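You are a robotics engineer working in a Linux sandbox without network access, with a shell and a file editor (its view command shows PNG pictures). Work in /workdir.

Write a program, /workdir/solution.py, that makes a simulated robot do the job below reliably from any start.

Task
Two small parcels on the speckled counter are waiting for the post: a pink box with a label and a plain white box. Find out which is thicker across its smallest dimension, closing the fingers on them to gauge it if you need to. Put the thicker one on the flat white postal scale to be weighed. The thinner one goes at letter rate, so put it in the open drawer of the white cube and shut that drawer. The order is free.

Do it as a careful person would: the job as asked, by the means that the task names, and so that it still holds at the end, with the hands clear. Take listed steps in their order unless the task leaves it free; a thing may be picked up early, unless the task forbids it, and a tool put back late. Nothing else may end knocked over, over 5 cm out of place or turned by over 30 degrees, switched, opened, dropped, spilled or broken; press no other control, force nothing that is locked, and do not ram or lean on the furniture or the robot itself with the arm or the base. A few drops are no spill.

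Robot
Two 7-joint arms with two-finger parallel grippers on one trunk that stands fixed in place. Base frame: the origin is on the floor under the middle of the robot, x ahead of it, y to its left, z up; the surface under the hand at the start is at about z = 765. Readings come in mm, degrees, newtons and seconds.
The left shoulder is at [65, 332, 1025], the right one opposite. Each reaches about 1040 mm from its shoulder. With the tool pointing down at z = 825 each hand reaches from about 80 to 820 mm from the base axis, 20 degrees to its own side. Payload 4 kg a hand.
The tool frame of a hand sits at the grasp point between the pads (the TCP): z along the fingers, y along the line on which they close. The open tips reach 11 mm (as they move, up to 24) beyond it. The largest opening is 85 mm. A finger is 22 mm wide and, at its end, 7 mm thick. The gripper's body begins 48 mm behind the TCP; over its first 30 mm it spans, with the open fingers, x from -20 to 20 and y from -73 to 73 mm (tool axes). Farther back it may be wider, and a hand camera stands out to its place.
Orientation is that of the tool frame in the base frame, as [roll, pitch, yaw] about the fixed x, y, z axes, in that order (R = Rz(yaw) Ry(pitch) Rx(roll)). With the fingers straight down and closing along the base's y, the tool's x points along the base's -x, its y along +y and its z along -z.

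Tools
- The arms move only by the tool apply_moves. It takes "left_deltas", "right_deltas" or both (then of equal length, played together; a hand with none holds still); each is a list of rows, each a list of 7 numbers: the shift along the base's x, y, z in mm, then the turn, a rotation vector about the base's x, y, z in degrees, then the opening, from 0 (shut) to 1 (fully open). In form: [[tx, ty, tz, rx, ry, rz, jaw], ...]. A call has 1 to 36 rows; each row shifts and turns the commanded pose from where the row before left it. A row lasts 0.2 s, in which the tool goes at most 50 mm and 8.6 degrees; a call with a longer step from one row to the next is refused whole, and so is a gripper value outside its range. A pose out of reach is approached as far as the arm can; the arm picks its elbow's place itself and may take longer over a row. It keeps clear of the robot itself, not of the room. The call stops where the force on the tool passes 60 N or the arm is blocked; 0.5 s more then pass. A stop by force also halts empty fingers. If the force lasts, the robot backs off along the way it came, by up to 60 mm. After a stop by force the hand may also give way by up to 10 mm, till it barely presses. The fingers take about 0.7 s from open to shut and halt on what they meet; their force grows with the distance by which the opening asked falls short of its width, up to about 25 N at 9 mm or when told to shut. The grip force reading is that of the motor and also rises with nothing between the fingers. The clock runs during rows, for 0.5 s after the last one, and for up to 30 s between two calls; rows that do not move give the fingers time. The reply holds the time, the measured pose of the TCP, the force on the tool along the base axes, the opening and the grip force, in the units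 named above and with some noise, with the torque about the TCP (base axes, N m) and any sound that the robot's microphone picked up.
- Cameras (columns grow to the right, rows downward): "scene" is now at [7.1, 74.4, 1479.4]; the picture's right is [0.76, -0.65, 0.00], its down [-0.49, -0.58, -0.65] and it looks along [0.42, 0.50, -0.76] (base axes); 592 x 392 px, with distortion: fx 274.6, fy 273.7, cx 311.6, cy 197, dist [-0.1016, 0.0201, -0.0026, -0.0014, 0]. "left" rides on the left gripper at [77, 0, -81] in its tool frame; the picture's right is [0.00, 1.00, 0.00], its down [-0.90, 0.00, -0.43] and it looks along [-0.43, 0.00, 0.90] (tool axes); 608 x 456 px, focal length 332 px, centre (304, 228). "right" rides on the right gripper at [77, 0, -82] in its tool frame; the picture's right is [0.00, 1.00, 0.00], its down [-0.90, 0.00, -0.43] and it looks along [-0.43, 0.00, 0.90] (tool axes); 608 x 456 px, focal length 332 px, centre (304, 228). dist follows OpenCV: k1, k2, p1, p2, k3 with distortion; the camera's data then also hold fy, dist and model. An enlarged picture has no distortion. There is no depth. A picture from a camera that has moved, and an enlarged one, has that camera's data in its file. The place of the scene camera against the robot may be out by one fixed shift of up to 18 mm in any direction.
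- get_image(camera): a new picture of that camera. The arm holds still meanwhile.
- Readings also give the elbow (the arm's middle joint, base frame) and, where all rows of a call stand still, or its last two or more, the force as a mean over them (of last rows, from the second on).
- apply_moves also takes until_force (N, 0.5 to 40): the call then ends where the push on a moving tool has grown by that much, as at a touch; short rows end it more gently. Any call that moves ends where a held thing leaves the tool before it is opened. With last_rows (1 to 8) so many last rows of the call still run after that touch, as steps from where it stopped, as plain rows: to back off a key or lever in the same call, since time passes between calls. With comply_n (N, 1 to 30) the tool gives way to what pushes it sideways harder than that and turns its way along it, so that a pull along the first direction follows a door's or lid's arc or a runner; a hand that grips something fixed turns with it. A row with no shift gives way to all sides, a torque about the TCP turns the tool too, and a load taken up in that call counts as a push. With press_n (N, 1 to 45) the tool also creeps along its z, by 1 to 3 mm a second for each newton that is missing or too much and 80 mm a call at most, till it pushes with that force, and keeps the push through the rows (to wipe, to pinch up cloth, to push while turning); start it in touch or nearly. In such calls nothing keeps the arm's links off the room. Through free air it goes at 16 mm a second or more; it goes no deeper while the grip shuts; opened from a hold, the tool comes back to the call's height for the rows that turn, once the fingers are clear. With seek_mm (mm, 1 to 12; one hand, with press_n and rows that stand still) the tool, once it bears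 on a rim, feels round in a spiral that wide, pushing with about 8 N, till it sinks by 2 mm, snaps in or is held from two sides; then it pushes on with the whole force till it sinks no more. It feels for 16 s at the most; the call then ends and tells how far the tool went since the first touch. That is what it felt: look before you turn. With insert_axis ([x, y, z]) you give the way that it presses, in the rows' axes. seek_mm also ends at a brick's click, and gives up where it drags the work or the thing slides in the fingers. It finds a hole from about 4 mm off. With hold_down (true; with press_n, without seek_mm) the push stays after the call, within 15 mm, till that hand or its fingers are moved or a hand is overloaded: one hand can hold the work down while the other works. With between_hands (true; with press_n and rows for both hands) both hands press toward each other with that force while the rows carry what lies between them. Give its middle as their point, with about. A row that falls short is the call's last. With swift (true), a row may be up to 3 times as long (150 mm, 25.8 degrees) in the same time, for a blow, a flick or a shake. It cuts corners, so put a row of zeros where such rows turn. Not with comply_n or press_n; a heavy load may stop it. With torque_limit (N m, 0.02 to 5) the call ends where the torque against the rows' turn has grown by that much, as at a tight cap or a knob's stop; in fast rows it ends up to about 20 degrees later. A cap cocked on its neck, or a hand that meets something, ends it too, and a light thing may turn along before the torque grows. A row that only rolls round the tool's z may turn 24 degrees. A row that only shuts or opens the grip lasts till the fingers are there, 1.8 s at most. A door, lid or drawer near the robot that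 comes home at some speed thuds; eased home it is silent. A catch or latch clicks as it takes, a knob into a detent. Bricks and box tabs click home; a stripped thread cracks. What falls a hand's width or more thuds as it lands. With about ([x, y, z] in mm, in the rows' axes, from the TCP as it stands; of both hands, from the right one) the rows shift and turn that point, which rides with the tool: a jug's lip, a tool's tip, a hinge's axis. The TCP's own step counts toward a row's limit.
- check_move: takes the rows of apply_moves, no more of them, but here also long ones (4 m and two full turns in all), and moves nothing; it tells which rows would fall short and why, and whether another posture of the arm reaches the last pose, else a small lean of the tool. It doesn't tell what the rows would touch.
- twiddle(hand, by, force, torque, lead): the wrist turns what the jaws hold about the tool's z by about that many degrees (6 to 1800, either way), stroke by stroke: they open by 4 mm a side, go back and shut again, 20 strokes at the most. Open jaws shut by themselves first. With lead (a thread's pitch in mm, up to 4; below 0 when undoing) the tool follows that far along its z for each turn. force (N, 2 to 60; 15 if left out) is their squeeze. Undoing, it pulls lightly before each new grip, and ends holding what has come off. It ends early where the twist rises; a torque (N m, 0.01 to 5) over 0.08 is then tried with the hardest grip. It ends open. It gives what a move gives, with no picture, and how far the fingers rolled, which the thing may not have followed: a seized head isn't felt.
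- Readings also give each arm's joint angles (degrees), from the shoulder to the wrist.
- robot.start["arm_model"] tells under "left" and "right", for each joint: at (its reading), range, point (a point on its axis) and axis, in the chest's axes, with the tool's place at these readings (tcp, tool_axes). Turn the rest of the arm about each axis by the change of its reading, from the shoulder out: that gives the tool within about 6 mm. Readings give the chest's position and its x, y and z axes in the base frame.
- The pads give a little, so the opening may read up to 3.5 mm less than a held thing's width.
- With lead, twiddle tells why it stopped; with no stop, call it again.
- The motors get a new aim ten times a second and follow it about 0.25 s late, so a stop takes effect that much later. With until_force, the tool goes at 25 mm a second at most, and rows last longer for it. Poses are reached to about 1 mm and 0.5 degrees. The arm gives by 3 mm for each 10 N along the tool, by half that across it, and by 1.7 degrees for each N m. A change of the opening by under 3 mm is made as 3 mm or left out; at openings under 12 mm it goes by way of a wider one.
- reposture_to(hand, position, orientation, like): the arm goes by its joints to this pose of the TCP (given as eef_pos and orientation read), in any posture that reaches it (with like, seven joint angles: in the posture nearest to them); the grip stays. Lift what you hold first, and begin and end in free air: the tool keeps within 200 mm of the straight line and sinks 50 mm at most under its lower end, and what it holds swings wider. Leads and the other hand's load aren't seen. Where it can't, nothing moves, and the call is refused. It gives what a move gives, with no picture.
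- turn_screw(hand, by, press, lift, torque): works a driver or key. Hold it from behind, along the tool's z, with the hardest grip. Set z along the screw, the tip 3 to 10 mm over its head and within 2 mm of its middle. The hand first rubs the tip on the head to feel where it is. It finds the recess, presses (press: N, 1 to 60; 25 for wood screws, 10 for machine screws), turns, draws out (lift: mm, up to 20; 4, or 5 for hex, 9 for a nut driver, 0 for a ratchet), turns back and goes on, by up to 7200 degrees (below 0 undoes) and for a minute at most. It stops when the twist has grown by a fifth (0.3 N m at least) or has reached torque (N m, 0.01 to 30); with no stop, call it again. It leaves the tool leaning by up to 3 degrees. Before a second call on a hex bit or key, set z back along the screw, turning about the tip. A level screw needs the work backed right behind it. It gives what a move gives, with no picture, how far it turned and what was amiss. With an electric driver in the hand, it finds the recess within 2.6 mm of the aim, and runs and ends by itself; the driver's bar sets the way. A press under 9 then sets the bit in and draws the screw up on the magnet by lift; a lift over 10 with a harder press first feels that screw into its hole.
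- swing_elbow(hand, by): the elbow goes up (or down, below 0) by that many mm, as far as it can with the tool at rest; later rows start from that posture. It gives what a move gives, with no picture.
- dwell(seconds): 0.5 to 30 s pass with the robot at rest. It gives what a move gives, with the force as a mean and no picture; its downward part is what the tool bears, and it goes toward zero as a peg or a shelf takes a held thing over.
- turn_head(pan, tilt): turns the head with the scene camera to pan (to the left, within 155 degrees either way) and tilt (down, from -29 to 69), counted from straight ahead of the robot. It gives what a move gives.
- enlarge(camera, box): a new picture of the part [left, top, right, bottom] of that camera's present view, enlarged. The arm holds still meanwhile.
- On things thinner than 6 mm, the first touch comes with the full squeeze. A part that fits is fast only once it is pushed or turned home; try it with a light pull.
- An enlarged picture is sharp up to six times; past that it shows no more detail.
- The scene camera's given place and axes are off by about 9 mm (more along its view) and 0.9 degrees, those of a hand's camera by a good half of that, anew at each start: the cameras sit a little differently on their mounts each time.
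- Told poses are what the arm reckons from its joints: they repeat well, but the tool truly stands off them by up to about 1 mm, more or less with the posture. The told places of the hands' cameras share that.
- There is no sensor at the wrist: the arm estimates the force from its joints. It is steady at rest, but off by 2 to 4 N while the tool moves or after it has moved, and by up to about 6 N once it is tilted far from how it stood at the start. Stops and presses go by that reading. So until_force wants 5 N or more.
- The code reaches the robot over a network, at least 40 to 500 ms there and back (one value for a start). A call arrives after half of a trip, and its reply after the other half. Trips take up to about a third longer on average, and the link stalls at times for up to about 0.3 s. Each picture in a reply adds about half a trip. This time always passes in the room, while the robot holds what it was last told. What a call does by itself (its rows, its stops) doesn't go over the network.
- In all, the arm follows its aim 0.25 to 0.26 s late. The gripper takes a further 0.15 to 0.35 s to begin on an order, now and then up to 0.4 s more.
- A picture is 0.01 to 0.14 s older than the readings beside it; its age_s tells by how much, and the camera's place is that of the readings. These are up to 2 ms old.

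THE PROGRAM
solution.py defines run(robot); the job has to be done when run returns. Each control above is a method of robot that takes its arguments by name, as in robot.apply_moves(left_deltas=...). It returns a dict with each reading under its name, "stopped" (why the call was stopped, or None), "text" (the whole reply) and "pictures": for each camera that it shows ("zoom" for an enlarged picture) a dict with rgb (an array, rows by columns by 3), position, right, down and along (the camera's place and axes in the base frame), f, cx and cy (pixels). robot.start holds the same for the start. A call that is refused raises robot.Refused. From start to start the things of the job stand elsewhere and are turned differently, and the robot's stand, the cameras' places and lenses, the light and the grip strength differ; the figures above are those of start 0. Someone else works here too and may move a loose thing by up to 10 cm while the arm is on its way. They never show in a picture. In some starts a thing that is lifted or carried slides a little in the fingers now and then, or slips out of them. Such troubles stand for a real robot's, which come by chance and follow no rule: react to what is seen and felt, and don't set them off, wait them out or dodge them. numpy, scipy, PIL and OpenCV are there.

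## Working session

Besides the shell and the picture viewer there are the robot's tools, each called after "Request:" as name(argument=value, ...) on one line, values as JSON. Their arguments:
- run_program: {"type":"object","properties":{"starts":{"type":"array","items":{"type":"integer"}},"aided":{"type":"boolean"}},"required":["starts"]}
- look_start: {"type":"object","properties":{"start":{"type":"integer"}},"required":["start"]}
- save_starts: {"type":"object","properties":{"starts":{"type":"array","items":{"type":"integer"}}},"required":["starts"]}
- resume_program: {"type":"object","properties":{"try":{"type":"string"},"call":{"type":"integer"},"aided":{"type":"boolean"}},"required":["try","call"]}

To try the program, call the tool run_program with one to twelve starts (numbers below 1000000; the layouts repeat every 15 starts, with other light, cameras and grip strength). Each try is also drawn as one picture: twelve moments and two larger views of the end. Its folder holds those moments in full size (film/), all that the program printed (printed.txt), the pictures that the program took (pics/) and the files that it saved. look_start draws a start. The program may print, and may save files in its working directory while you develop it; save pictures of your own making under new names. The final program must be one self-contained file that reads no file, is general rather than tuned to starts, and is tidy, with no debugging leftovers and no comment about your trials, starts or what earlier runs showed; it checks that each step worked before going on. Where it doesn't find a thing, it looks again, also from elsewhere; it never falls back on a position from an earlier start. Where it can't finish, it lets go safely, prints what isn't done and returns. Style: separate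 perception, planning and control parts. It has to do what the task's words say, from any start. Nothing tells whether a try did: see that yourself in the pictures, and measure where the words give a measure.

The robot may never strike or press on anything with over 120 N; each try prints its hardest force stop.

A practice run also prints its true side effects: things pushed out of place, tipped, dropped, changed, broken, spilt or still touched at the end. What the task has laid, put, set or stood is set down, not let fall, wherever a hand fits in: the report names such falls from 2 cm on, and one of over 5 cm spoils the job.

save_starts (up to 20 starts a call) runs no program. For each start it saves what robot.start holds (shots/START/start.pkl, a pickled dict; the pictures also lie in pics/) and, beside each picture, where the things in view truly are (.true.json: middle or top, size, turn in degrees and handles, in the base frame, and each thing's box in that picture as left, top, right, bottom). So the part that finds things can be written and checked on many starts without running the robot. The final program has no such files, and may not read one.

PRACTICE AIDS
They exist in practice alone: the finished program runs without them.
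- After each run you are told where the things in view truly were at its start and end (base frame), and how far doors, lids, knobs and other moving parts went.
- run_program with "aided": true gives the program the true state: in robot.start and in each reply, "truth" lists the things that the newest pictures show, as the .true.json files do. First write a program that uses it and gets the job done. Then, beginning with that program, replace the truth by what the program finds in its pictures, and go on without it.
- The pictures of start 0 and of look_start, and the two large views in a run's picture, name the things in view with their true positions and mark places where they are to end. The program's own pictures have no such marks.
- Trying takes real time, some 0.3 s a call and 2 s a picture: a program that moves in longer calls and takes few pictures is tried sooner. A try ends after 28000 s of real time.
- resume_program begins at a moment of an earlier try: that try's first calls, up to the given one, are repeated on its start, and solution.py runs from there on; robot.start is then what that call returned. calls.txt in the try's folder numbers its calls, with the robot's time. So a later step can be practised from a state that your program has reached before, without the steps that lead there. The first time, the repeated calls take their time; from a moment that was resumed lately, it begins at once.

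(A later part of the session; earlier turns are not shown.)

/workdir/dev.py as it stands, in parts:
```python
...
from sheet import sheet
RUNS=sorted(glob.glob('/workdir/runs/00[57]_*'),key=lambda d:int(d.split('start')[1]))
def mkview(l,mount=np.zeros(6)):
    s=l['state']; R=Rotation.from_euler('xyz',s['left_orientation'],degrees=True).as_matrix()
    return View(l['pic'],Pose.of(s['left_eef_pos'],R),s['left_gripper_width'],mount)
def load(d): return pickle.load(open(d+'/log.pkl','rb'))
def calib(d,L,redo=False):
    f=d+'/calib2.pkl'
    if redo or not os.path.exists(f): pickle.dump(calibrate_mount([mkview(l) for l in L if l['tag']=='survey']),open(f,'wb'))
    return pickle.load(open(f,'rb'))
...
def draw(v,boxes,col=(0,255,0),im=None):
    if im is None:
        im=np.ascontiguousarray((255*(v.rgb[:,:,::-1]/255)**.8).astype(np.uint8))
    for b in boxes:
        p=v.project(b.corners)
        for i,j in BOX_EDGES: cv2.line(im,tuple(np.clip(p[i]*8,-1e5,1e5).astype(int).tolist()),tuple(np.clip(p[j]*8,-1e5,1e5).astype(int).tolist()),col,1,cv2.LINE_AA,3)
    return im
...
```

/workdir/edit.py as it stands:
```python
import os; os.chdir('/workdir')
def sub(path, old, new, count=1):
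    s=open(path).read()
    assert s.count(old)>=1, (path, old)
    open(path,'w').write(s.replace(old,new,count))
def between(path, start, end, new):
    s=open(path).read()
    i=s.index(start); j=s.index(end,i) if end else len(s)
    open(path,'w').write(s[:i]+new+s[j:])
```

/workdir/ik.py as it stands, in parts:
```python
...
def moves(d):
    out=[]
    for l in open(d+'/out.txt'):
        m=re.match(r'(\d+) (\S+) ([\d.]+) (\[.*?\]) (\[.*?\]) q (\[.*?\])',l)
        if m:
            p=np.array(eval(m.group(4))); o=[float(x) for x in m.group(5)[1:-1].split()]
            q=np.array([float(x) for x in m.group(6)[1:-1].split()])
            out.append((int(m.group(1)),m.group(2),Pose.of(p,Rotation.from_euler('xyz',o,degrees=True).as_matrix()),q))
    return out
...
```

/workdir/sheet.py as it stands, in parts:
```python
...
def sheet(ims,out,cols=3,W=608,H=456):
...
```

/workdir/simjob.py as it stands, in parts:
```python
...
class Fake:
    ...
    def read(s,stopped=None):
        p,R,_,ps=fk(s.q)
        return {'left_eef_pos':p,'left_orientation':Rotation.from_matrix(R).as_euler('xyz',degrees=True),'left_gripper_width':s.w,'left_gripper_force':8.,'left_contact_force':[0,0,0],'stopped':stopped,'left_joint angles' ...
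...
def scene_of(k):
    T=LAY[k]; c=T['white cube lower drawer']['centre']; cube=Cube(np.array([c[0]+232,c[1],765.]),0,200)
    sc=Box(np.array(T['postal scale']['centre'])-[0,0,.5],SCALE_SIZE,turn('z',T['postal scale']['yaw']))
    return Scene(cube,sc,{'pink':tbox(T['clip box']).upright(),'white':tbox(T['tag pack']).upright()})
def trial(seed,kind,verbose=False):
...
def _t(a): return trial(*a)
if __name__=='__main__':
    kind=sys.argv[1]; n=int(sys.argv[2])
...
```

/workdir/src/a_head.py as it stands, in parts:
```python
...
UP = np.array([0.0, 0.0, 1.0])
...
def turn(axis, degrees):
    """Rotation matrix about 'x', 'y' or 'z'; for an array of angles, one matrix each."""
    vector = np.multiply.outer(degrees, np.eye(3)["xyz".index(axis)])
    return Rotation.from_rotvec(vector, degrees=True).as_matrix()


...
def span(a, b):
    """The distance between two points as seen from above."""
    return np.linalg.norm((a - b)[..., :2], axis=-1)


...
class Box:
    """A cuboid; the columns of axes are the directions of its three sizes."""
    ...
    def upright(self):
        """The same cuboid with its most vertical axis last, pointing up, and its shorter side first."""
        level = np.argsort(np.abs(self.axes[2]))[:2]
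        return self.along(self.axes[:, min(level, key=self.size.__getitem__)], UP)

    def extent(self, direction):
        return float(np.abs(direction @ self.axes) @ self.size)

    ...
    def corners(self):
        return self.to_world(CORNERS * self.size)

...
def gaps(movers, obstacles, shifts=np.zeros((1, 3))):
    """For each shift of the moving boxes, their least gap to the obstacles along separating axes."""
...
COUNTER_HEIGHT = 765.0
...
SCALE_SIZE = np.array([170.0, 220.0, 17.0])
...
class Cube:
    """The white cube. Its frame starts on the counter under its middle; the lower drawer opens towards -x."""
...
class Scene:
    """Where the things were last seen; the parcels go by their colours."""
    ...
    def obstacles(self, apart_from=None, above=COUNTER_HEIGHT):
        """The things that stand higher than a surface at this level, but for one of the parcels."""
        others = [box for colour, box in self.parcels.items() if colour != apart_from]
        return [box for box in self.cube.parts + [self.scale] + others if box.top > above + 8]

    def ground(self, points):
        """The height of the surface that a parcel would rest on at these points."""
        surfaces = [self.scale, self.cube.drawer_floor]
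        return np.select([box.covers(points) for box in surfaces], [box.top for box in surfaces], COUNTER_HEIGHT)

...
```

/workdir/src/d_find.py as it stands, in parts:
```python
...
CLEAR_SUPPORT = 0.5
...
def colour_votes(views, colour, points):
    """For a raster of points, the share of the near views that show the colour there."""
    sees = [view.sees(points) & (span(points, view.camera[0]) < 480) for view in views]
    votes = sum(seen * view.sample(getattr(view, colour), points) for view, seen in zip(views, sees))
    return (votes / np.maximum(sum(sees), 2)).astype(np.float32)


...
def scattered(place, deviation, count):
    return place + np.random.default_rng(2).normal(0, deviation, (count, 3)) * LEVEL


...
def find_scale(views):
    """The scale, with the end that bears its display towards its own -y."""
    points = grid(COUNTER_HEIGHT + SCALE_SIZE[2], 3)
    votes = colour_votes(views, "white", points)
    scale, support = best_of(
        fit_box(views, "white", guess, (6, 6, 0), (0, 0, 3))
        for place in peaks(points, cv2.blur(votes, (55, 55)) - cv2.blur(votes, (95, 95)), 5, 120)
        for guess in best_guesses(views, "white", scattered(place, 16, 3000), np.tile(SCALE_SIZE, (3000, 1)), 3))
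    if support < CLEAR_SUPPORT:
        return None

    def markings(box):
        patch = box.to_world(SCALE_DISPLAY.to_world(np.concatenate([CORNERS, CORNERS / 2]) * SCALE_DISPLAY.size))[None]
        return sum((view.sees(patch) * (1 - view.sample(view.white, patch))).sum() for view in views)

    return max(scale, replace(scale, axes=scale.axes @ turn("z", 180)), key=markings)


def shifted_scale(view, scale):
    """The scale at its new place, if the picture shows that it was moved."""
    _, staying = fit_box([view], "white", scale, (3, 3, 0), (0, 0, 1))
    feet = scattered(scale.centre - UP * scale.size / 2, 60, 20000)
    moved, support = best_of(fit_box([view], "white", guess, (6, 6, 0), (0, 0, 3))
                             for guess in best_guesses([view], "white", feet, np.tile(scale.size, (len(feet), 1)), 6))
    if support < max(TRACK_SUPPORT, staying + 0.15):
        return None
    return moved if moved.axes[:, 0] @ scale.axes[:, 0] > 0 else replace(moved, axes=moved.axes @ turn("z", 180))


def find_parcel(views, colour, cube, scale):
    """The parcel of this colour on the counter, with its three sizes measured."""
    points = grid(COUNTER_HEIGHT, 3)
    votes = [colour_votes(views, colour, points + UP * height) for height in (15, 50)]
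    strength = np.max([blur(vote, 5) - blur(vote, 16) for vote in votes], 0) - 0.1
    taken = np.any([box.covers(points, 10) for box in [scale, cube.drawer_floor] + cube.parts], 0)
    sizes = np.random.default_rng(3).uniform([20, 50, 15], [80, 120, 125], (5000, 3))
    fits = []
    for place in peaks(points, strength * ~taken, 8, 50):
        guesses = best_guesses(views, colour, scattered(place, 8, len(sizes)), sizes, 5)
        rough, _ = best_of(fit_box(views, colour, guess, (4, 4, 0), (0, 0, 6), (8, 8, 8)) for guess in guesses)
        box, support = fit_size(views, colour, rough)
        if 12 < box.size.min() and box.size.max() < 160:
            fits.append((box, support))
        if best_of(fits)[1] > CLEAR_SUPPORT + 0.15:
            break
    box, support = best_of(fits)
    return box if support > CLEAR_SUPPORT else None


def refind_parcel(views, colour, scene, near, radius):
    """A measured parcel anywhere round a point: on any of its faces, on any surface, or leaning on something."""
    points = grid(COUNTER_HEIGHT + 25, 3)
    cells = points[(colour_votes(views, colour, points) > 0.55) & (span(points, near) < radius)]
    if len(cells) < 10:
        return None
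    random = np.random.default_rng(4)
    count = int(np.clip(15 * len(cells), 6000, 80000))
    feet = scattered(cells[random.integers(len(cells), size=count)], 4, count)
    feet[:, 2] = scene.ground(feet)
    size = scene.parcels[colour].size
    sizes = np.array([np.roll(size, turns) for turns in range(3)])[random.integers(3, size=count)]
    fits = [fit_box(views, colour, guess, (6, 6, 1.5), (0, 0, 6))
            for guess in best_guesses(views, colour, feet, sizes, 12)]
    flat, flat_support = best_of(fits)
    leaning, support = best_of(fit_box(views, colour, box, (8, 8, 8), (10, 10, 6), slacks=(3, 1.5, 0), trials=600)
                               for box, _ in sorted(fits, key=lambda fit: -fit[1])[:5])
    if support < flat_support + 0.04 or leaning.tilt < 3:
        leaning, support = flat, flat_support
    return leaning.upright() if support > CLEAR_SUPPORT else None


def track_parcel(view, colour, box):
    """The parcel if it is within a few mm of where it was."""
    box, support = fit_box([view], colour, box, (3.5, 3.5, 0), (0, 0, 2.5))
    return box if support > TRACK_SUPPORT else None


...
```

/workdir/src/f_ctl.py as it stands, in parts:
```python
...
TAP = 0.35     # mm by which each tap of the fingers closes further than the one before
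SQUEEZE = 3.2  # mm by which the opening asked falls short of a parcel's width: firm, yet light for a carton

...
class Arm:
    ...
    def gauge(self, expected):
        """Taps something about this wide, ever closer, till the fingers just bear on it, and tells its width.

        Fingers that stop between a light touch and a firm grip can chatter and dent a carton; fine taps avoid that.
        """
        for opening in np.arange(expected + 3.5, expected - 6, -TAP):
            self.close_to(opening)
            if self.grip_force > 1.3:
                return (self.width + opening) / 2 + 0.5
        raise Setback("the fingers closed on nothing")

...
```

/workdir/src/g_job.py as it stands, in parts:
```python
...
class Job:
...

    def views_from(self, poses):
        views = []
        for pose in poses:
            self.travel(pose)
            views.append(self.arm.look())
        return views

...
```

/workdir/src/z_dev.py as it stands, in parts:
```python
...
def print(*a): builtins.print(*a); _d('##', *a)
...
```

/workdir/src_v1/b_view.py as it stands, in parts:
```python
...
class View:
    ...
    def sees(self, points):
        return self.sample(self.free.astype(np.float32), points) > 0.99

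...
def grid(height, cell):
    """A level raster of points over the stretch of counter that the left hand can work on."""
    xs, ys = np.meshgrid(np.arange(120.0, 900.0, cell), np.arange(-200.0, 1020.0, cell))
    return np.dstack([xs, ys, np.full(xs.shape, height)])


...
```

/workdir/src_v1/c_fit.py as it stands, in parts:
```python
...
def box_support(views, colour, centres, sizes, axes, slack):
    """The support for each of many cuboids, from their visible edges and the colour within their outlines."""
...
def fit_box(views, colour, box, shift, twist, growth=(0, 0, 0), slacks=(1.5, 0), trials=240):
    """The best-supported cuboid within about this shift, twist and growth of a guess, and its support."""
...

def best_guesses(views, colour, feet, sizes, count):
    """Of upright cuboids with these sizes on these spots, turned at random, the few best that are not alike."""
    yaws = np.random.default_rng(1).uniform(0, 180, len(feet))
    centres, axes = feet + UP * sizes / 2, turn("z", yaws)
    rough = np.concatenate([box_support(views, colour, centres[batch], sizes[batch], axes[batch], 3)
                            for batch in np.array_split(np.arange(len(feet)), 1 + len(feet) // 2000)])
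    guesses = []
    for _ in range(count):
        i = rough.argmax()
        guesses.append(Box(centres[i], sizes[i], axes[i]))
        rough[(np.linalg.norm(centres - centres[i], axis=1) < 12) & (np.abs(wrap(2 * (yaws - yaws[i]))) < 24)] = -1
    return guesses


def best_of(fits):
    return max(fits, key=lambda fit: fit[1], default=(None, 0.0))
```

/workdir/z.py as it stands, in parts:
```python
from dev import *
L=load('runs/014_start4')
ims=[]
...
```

```bash
cd /workdir && python3 - <<'E'
from edit import *
sub('src/f_ctl.py','SQUEEZE = 3.2 ','SQUEEZE = 3.4 ')
sub('src/f_ctl.py','np.arange(expected + 3.5, expected - 6, -TAP)','np.arange(expected + 2.8, expected - 6, -TAP)')
E
ls *.py; cat > ev_refind2.py <<'E'
from dev import *
import re
from multiprocessing import Pool
def cases(d):
    txt=open(d+'/out.txt').read()
    num=lambda s: np.array([float(x) for x in s.split()])
    m=re.search(r'find_cube -> Cube\(\[(.*?)\] (\S+) (\S+)\)',txt); cube=Cube(num(m[1]),float(m[2]),float(m[3]))
    bx=lambda m: Box(num(m[0]),num(m[1]),turn('z',float(m[2])))
    scale=bx(re.findall(r'find_scale -> Box\(\[(.*?)\] \[(.*?)\] yaw=(\S+)',txt)[-1])
    ps=re.findall(r'  find_parcel -> Box\(\[(.*?)\] \[(.*?)\] yaw=(\S+)',txt)[-2:]
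    scene=Scene(cube,scale,dict(zip(('pink','white'),map(bx,ps))))
    if d.endswith('014_start4'): scene.parcels['white']=replace(scene.parcels['white'],size=scene.parcels['white'].size-[2.6,0,0])
    out=[];group=[];colour=None
    for l in txt.splitlines():
        m=re.match(r'## Setback with the (\w+)',l)
        if m: colour=m[1]; group=[]
        m=re.match(r'\d+ pic (\d+) (\w+)',l)
        if m: group=group+[int(m[1])] if m[2]=='views_from' else []
        if 'refind_parcel ->' in l:
            out.append((d,colour,group[-7:] if len(group)>=7 else group[-3:],l.strip()[17:])); group=[]
    return scene,out
def work(d):
    scene,cs=cases(d); L=load(d); m=calib(d,L); res=[]
    for _,colour,group,old in cs:
        if colour is None: continue
        views=[mkview(L[i],m) for i in group]
        name={'pink':'clip box','white':'tag pack'}[colour]
        t=[t for i in group for t in L[i]['truth'] or [] if t['name']==name]
        near=np.mean([v.hand.position for v in views],0); rad=600 if len(views)>3 else 220
        t0=time.process_time(); global last
        b=refind_parcel(views,colour,scene,near,rad)
        s=box_support(views,colour,b.centre[None],b.size[None],b.axes[None],0)[0] if b else 0
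        if t: msg=f"err {np.linalg.norm(b.centre-t[0]['centre']):.1f} tilt {b.tilt:.0f}/{t[0]['tilt']} s={s:.2f}" if b else f"MISS tilt {t[0]['tilt']} at {t[0]['centre']}"
        else: msg='FALSE? '+str(b.centre) if b else 'absent'
        res.append(f"{d[-11:]} {colour} {group[0]}+{len(group)} {msg} t={time.process_time()-t0:.0f} old={'None' if old.startswith('None') else 'ok'} {old[-6:]}")
        print(res[-1],flush=True)
    return res
if __name__=='__main__':
    ds=sorted(d for p in sys.argv[1:] for d in glob.glob('/workdir/runs/'+p))
    with Pool(2) as p: p.map(work,ds,1)
E
cat > env.sh <<'E'
export OMP_NUM_THREADS=1 OPENBLAS_NUM_THREADS=1 MALLOC_TRIM_THRESHOLD_=1000000000 MALLOC_MMAP_THRESHOLD_=1000000000
E
python3 - <<'E'
from edit import *
between('src/c_fit.py','def best_guesses(','def best_of(','''def best_guesses(views, colour, feet, sizes, count, leans=0.0):
    """Of cuboids with these sizes and leans on these spots, turned at random, the few best that are not alike."""
    axes = turn("z", np.random.default_rng(1).uniform(0, 360, len(feet))) @ turn("y", leans)
    centres = feet + np.outer((np.abs(axes[:, 2]) * sizes).sum(1) / 2, UP)
    rough = np.concatenate([box_support(views, colour, centres[batch], sizes[batch], axes[batch], 3)
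                            for batch in np.array_split(np.arange(len(feet)), 1 + len(feet) // 2000)])
    guesses = []
    for _ in range(count):
        i = rough.argmax()
        guesses.append(Box(centres[i], sizes[i], axes[i]))
        rough[(np.linalg.norm(centres - centres[i], axis=1) < 12) & (np.abs(axes[..., 0] @ axes[i, :, 0]) > 0.978)] = -1
    return guesses


''')
between('src/d_find.py','def refind_parcel(','def track_parcel(','''def refind_parcel(views, colour, scene, near, radius):
    """A measured parcel anywhere round a point: on any of its faces, on any surface, or leaning on something."""
    points = grid(COUNTER_HEIGHT + 25, 3)
    cells = points[(colour_votes(views, colour, points) > 0.55) & (span(points, near) < radius)]
    if len(cells) < 10:
        return None
    random = np.random.default_rng(4)
    count = int(np.clip(15 * len(cells), 6000, 80000))
    feet = scattered(cells[random.integers(len(cells), size=count)], 4, count)
    feet[:, 2] = scene.ground(feet)
    sizes = random.permuted(np.tile(scene.parcels[colour].size, (count, 1)), axis=1)
    flats = [fit_box(views, colour, guess, (6, 6, 1.5), (0, 0, 6))
             for guess in best_guesses(views, colour, feet, sizes, 12)]
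    slants = [fit_box(views, colour, guess, (6, 6, 4), (3, 6, 6), slacks=(3, 1.5))
              for guess in best_guesses(views, colour, feet, sizes, 12, random.uniform(10, 35, count))]
    likely = [box for fits in (flats, slants) for box, _ in sorted(fits, key=lambda fit: -fit[1])[:3]]
    flat, flat_support = best_of(flats)
    leaning, support = best_of(fit_box(views, colour, box, (8, 8, 8), (10, 10, 6), slacks=(3, 1.5, 0), trials=600)
                               for box in likely)
    if support < flat_support + 0.04 or leaning.tilt < 3:
        leaning, support = flat, flat_support
    return leaning.upright() if support > CLEAR_SUPPORT else None


''')
E
source env.sh; timeout 560 python3 ev_refind2.py '014_*' | sort
```

```text
aided1.py
brief.py
dev.py
edit.py
explib.py
geo.py
ik.py
qs.py
sheet.py
show.py
simjob.py
slips.py
solution.py
t1.py
t10.py
t11.py
t12.py
t13.py
t14.py
t15.py
t16.py
t2.py
t3.py
t4.py
t5.py
t6.py
t7.py
t8.py
t9.py
test_both.py
test_drop.py
test_edge.py
test_grip.py
truth.py
z.py
/014_start0 white 10+3 err 2.9 tilt 19/19 s=0.88 t=7 old=ok s=0.88
/014_start0 white 16+3 err 3.7 tilt 0/0 s=0.74 t=7 old=ok s=0.74
/014_start0 white 22+3 err 2.6 tilt 14/14 s=0.79 t=7 old=ok s=0.79
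/014_start0 white 28+3 err 2.0 tilt 0/90 s=0.83 t=7 old=ok s=0.84
/014_start4 white 101+7 MISS tilt 23 at [504.0, 347.0, 829.0] t=24 old=None s=0.40
/014_start4 white 13+3 err 1.6 tilt 0/0 s=0.78 t=8 old=ok s=0.63
/014_start4 white 19+3 err 1.9 tilt 23/23 s=0.75 t=8 old=None s=0.35
/014_start4 white 22+3 err 558.6 tilt 26/23 s=0.52 t=9 old=None s=0.43
/014_start4 white 25+7 MISS tilt 23 at [504.0, 347.0, 829.0] t=21 old=None s=0.38
/014_start4 white 34+3 err 1.9 tilt 23/23 s=0.74 t=8 old=ok s=0.56
/014_start4 white 38+3 err 2.1 tilt 23/23 s=0.78 t=8 old=ok s=0.60
/014_start4 white 42+3 err 2.0 tilt 23/23 s=0.78 t=8 old=None s=0.43
/014_start4 white 45+3 err 558.1 tilt 33/23 s=0.53 t=11 old=None s=0.30
/014_start4 white 48+7 MISS tilt 23 at [504.0, 347.0, 829.0] t=21 old=None s=0.37
/014_start4 white 57+3 err 1.9 tilt 23/23 s=0.79 t=8 old=ok s=0.61
/014_start4 white 61+3 err 228.9 tilt 36/23 s=0.66 t=8 old=None s=0.42
/014_start4 white 64+3 err 527.8 tilt 18/23 s=0.54 t=10 old=None s=0.33
/014_start4 white 67+7 MISS tilt 23 at [504.0, 347.0, 829.0] t=23 old=None s=0.39
/014_start4 white 76+3 err 2.0 tilt 23/23 s=0.79 t=10 old=None s=0.40
/014_start4 white 79+3 err 583.3 tilt 25/23 s=0.54 t=11 old=None s=0.30
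/014_start4 white 8+3 err 1.2 tilt 0/0 s=0.81 t=7 old=ok s=0.64
/014_start4 white 82+7 err 1.7 tilt 23/23 s=0.74 t=25 old=None s=0.37
/014_start4 white 91+3 err 2.1 tilt 23/23 s=0.77 t=10 old=ok s=0.59
/014_start4 white 95+3 err 1.9 tilt 23/23 s=0.79 t=10 old=None s=0.43
/014_start4 white 98+3 err 556.2 tilt 29/23 s=0.55 t=11 old=None s=0.32
/014_start6 white 10+3 MISS tilt 15 at [536.0, 301.0, 825.0] t=8 old=ok s=0.69
/014_start6 white 16+3 err 1.5 tilt 0/0 s=0.66 t=8 old=ok s=0.65
/014_start6 white 22+3 err 1.1 tilt 17/17 s=0.78 t=8 old=ok s=0.78
/014_start6 white 28+3 err 0.8 tilt 17/17 s=0.71 t=8 old=None s=0.27
/014_start6 white 31+3 MISS tilt 17 at [544.0, 300.0, 826.0] t=10 old=None s=0.40
/014_start6 white 34+7 err 1.3 tilt 18/17 s=0.72 t=24 old=None s=0.41
/014_start6 white 43+3 err 1.1 tilt 17/17 s=0.72 t=7 old=ok s=0.72
/014_start6 white 47+3 err 1.6 tilt 13/12 s=0.71 t=8 old=ok s=0.71
/014_start9 white 10+3 err 2.0 tilt 0/90 s=0.81 t=8 old=ok s=0.83
/014_start9 white 16+3 err 2.2 tilt 18/108 s=0.86 t=8 old=ok s=0.86
/014_start9 white 22+3 err 1.8 tilt 0/90 s=0.78 t=9 old=ok s=0.79
/014_start9 white 28+3 err 1.3 tilt 16/106 s=0.89 t=8 old=ok s=0.89
```

```bash
cd /workdir && cat > z.py <<'E'
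from ev_refind2 import *
ims=[]
for d,g0 in (('runs/014_start4',61),('runs/014_start4',22)):
    scene,cs=cases(d); L=load(d); m=calib(d,L)
    group=[c for c in cs if c[2][0]==g0][0][2]
    views=[mkview(L[i],m) for i in group]
    b=refind_parcel(views,'white',scene,np.mean([v.hand.position for v in views],0),220)
    print(b.centre,b.size,b.tilt,b.bottom,gaps([b],scene.obstacles('white')))
    ims+=[draw(v,[b]) for v in views]
sheet(ims,'viz/sheet.png',cols=3)
E
source env.sh; python3 z.py
```

```text
[729.4 307.7 821.2] [45.9 99.1 88.1] 35.528934065100486 754.0385421461011 [-0.3]
[266.4 852.4 818. ] [45.9 88.1 99.1] 25.589765404120875 751.8792098057845 [-30.2]
```

View /workdir/viz/sheet.png

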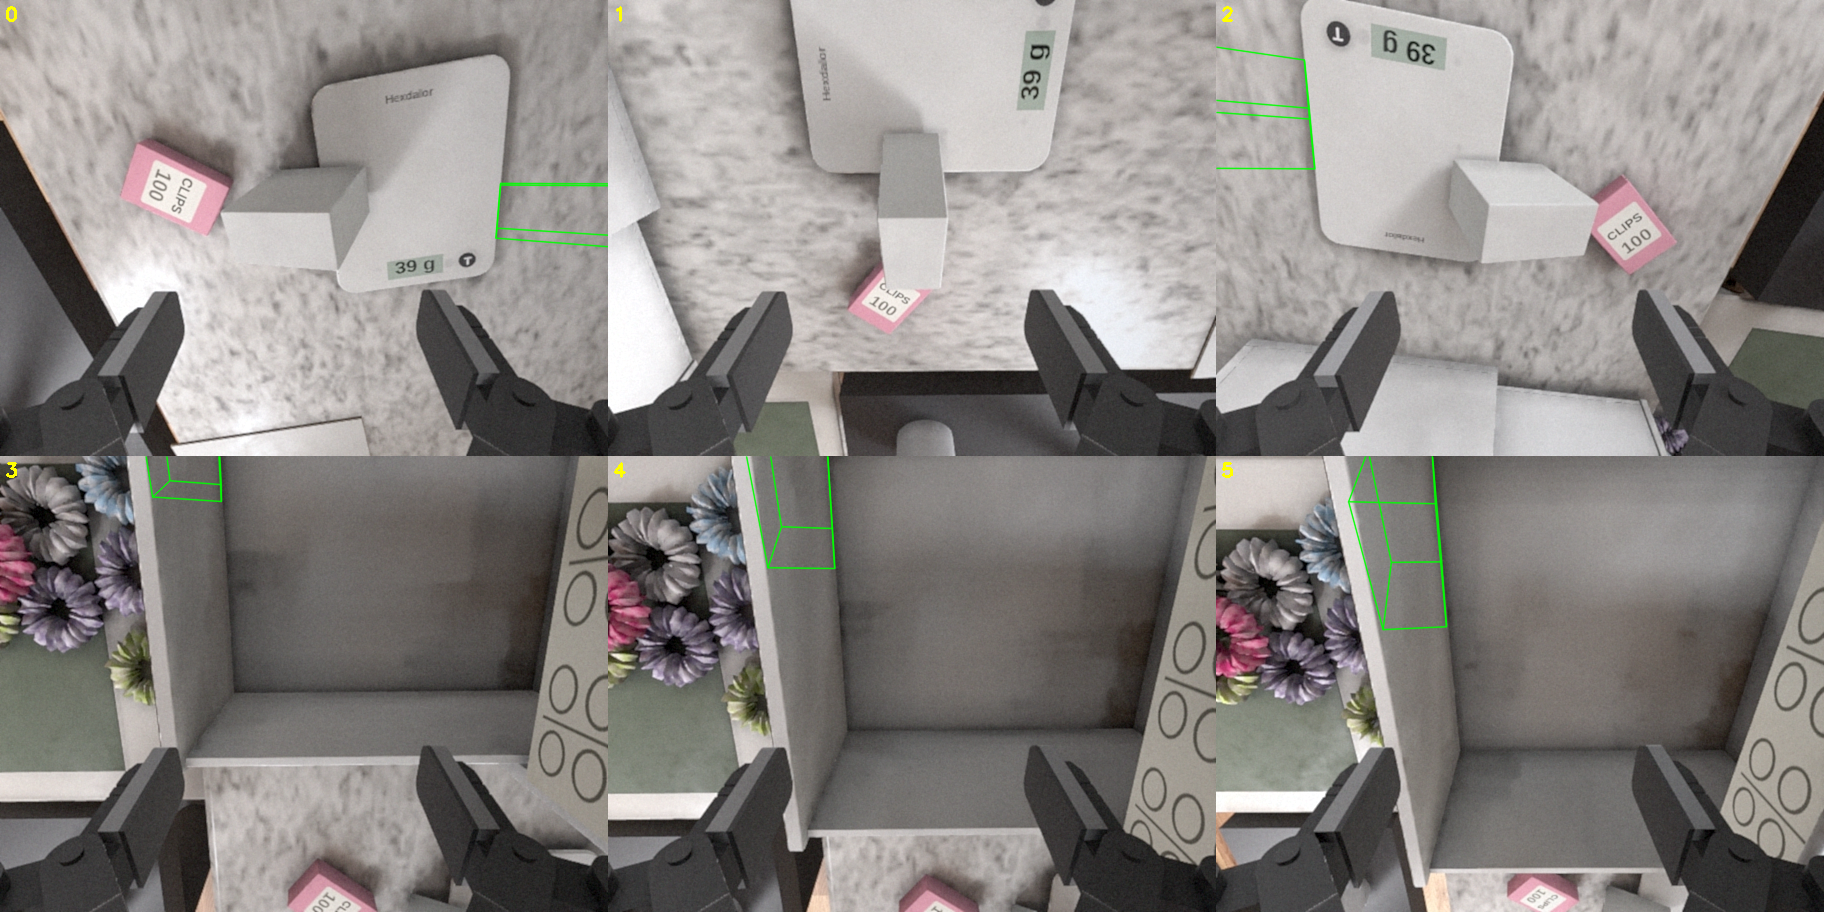

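```bash
cd /workdir && python3 - <<'E'
from edit import *
between('src/c_fit.py','def best_guesses(','def best_of(','''def standing(feet, sizes):
    """Centres, sizes and axes of upright cuboids on these spots, turned at random."""
    sizes = np.broadcast_to(sizes, feet.shape)
    return feet + UP * sizes / 2, sizes, turn("z", np.random.default_rng(1).uniform(0, 180, len(feet)))


def leaning(feet, size, obstacles):
    """Centres, sizes and axes of a cuboid on these spots, in the ways in which it would lean on an obstacle."""
    ways = []
    for sizes, yaw, lean in itertools.product(itertools.permutations(size), range(0, 360, 10), (12, 20, 28, 38)):
        box = Box(0 * UP, np.array(sizes), turn("z", yaw) @ turn("y", lean))
        centres = feet + UP * box.extent(UP) / 2
        ways += [(centre, box.size, box.axes) for centre in centres[np.abs(gaps([box], obstacles, centres)) < 2]]
    return [np.array(part) for part in zip(*ways)]


def best_guesses(views, colour, cuboids, count):
    """Of many cuboids, given by their centres, sizes and axes, the few best that are not alike."""
    centres, sizes, axes = cuboids
    rough = np.concatenate([box_support(views, colour, centres[batch], sizes[batch], axes[batch], 3)
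                            for batch in np.array_split(np.arange(len(centres)), 1 + len(centres) // 2000)])
    guesses = []
    for _ in range(count):
        i = rough.argmax()
        guesses.append(Box(centres[i], sizes[i], axes[i]))
        rough[(np.linalg.norm(centres - centres[i], axis=1) < 12) & (np.abs(axes[..., 0] @ axes[i, :, 0]) > 0.978)] = -1
    return guesses


''')
sub('src/d_find.py','scattered(place, 16, 3000), np.tile(SCALE_SIZE, (3000, 1)), 3))','standing(scattered(place, 16, 3000), SCALE_SIZE), 3))')
sub('src/d_find.py','best_guesses([view], "white", feet, np.tile(scale.size, (len(feet), 1)), 6))','best_guesses([view], "white", standing(feet, scale.size), 6))')
sub('src/d_find.py','best_guesses(views, colour, scattered(place, 8, len(sizes)), sizes, 5)','best_guesses(views, colour, standing(scattered(place, 8, len(sizes)), sizes), 5)')
between('src/d_find.py','def refind_parcel(','def track_parcel(','''def refind_parcel(views, colour, scene, near, radius):
    """A measured parcel anywhere round a point: on any of its faces, on any surface, or leaning on something."""
    points = grid(COUNTER_HEIGHT + 25, 3)
    cells = points[(colour_votes(views, colour, points) > 0.55) & (span(points, near) < radius)]
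    if len(cells) < 10:
        return None
    random = np.random.default_rng(4)
    count = int(np.clip(15 * len(cells), 6000, 80000))
    feet = scattered(cells[random.integers(len(cells), size=count)], 4, count)
    feet[:, 2] = scene.ground(feet)
    size, obstacles = scene.parcels[colour].size, scene.obstacles(colour)

    def credible(fits):
        return sorted((fit for fit in fits if gaps([fit[0]], obstacles)[0] > -8 and fit[0].bottom > COUNTER_HEIGHT - 8
                       and any(view.sees(fit[0].corners[None]).mean() > 0.6 for view in views)), key=lambda fit: -fit[1])

    upright = standing(feet, random.permuted(np.tile(size, (count, 1)), axis=1))
    flats = [fit_box(views, colour, guess, (6, 6, 1.5), (0, 0, 6)) for guess in best_guesses(views, colour, upright, 12)]
    slanting = leaning(feet[:count // 30], size, obstacles)
    slants = credible(fit_box(views, colour, guess, (5, 5, 3), (3, 5, 5), slacks=(3, 1.5))
                      for guess in (best_guesses(views, colour, slanting, 12) if slanting else []))
    flat, flat_support = best_of(credible(flats))
    slant, support = best_of(credible(
        fit_box(views, colour, box, (8, 8, 8), (10, 10, 6), slacks=(3, 1.5, 0), trials=600)
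        for box, _ in sorted(flats, key=lambda fit: -fit[1])[:4] + slants[:3]))
    if support < flat_support + 0.04 or slant.tilt < 3:
        slant, support = flat, flat_support
    return slant.upright() if support > CLEAR_SUPPORT else None


''')
E
source env.sh; timeout 580 python3 ev_refind2.py '014_*' | sort
```

```text
/014_start0 white 10+3 err 2.9 tilt 19/19 s=0.88 t=47 old=ok s=0.88
/014_start0 white 16+3 err 3.7 tilt 0/0 s=0.74 t=52 old=ok s=0.74
/014_start0 white 22+3 err 2.6 tilt 14/14 s=0.79 t=53 old=ok s=0.79
/014_start0 white 28+3 err 2.0 tilt 0/90 s=0.83 t=62 old=ok s=0.84
/014_start4 white 13+3 err 1.6 tilt 0/0 s=0.78 t=49 old=ok s=0.63
/014_start4 white 19+3 err 1.9 tilt 23/23 s=0.75 t=54 old=None s=0.35
/014_start4 white 22+3 MISS tilt 23 at [504.0, 347.0, 829.0] t=19 old=None s=0.43
/014_start4 white 25+7 err 1.8 tilt 23/23 s=0.72 t=67 old=None s=0.38
/014_start4 white 34+3 err 1.9 tilt 23/23 s=0.74 t=46 old=ok s=0.56
/014_start4 white 38+3 err 2.1 tilt 23/23 s=0.78 t=52 old=ok s=0.60
/014_start4 white 42+3 err 2.0 tilt 23/23 s=0.78 t=49 old=None s=0.43
/014_start4 white 45+3 MISS tilt 23 at [504.0, 347.0, 829.0] t=16 old=None s=0.30
/014_start4 white 48+7 err 1.5 tilt 22/23 s=0.76 t=53 old=None s=0.37
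/014_start4 white 57+3 err 1.9 tilt 23/23 s=0.79 t=47 old=ok s=0.61
/014_start4 white 61+3 err 2.1 tilt 23/23 s=0.77 t=49 old=None s=0.42
/014_start4 white 64+3 MISS tilt 23 at [504.0, 347.0, 829.0] t=16 old=None s=0.33
/014_start4 white 8+3 err 1.2 tilt 0/0 s=0.81 t=17 old=ok s=0.64
/014_start6 white 10+3 err 1.1 tilt 15/15 s=0.69 t=49 old=ok s=0.69
/014_start6 white 16+3 err 1.5 tilt 0/0 s=0.66 t=51 old=ok s=0.65
/014_start6 white 22+3 err 1.1 tilt 17/17 s=0.78 t=44 old=ok s=0.78
/014_start6 white 28+3 err 0.8 tilt 17/17 s=0.71 t=46 old=None s=0.27
/014_start6 white 31+3 MISS tilt 17 at [544.0, 300.0, 826.0] t=18 old=None s=0.40
/014_start6 white 34+7 err 1.3 tilt 18/17 s=0.72 t=57 old=None s=0.41
/014_start6 white 43+3 err 1.1 tilt 17/17 s=0.72 t=45 old=ok s=0.72
/014_start6 white 47+3 err 1.6 tilt 13/12 s=0.71 t=49 old=ok s=0.71
```

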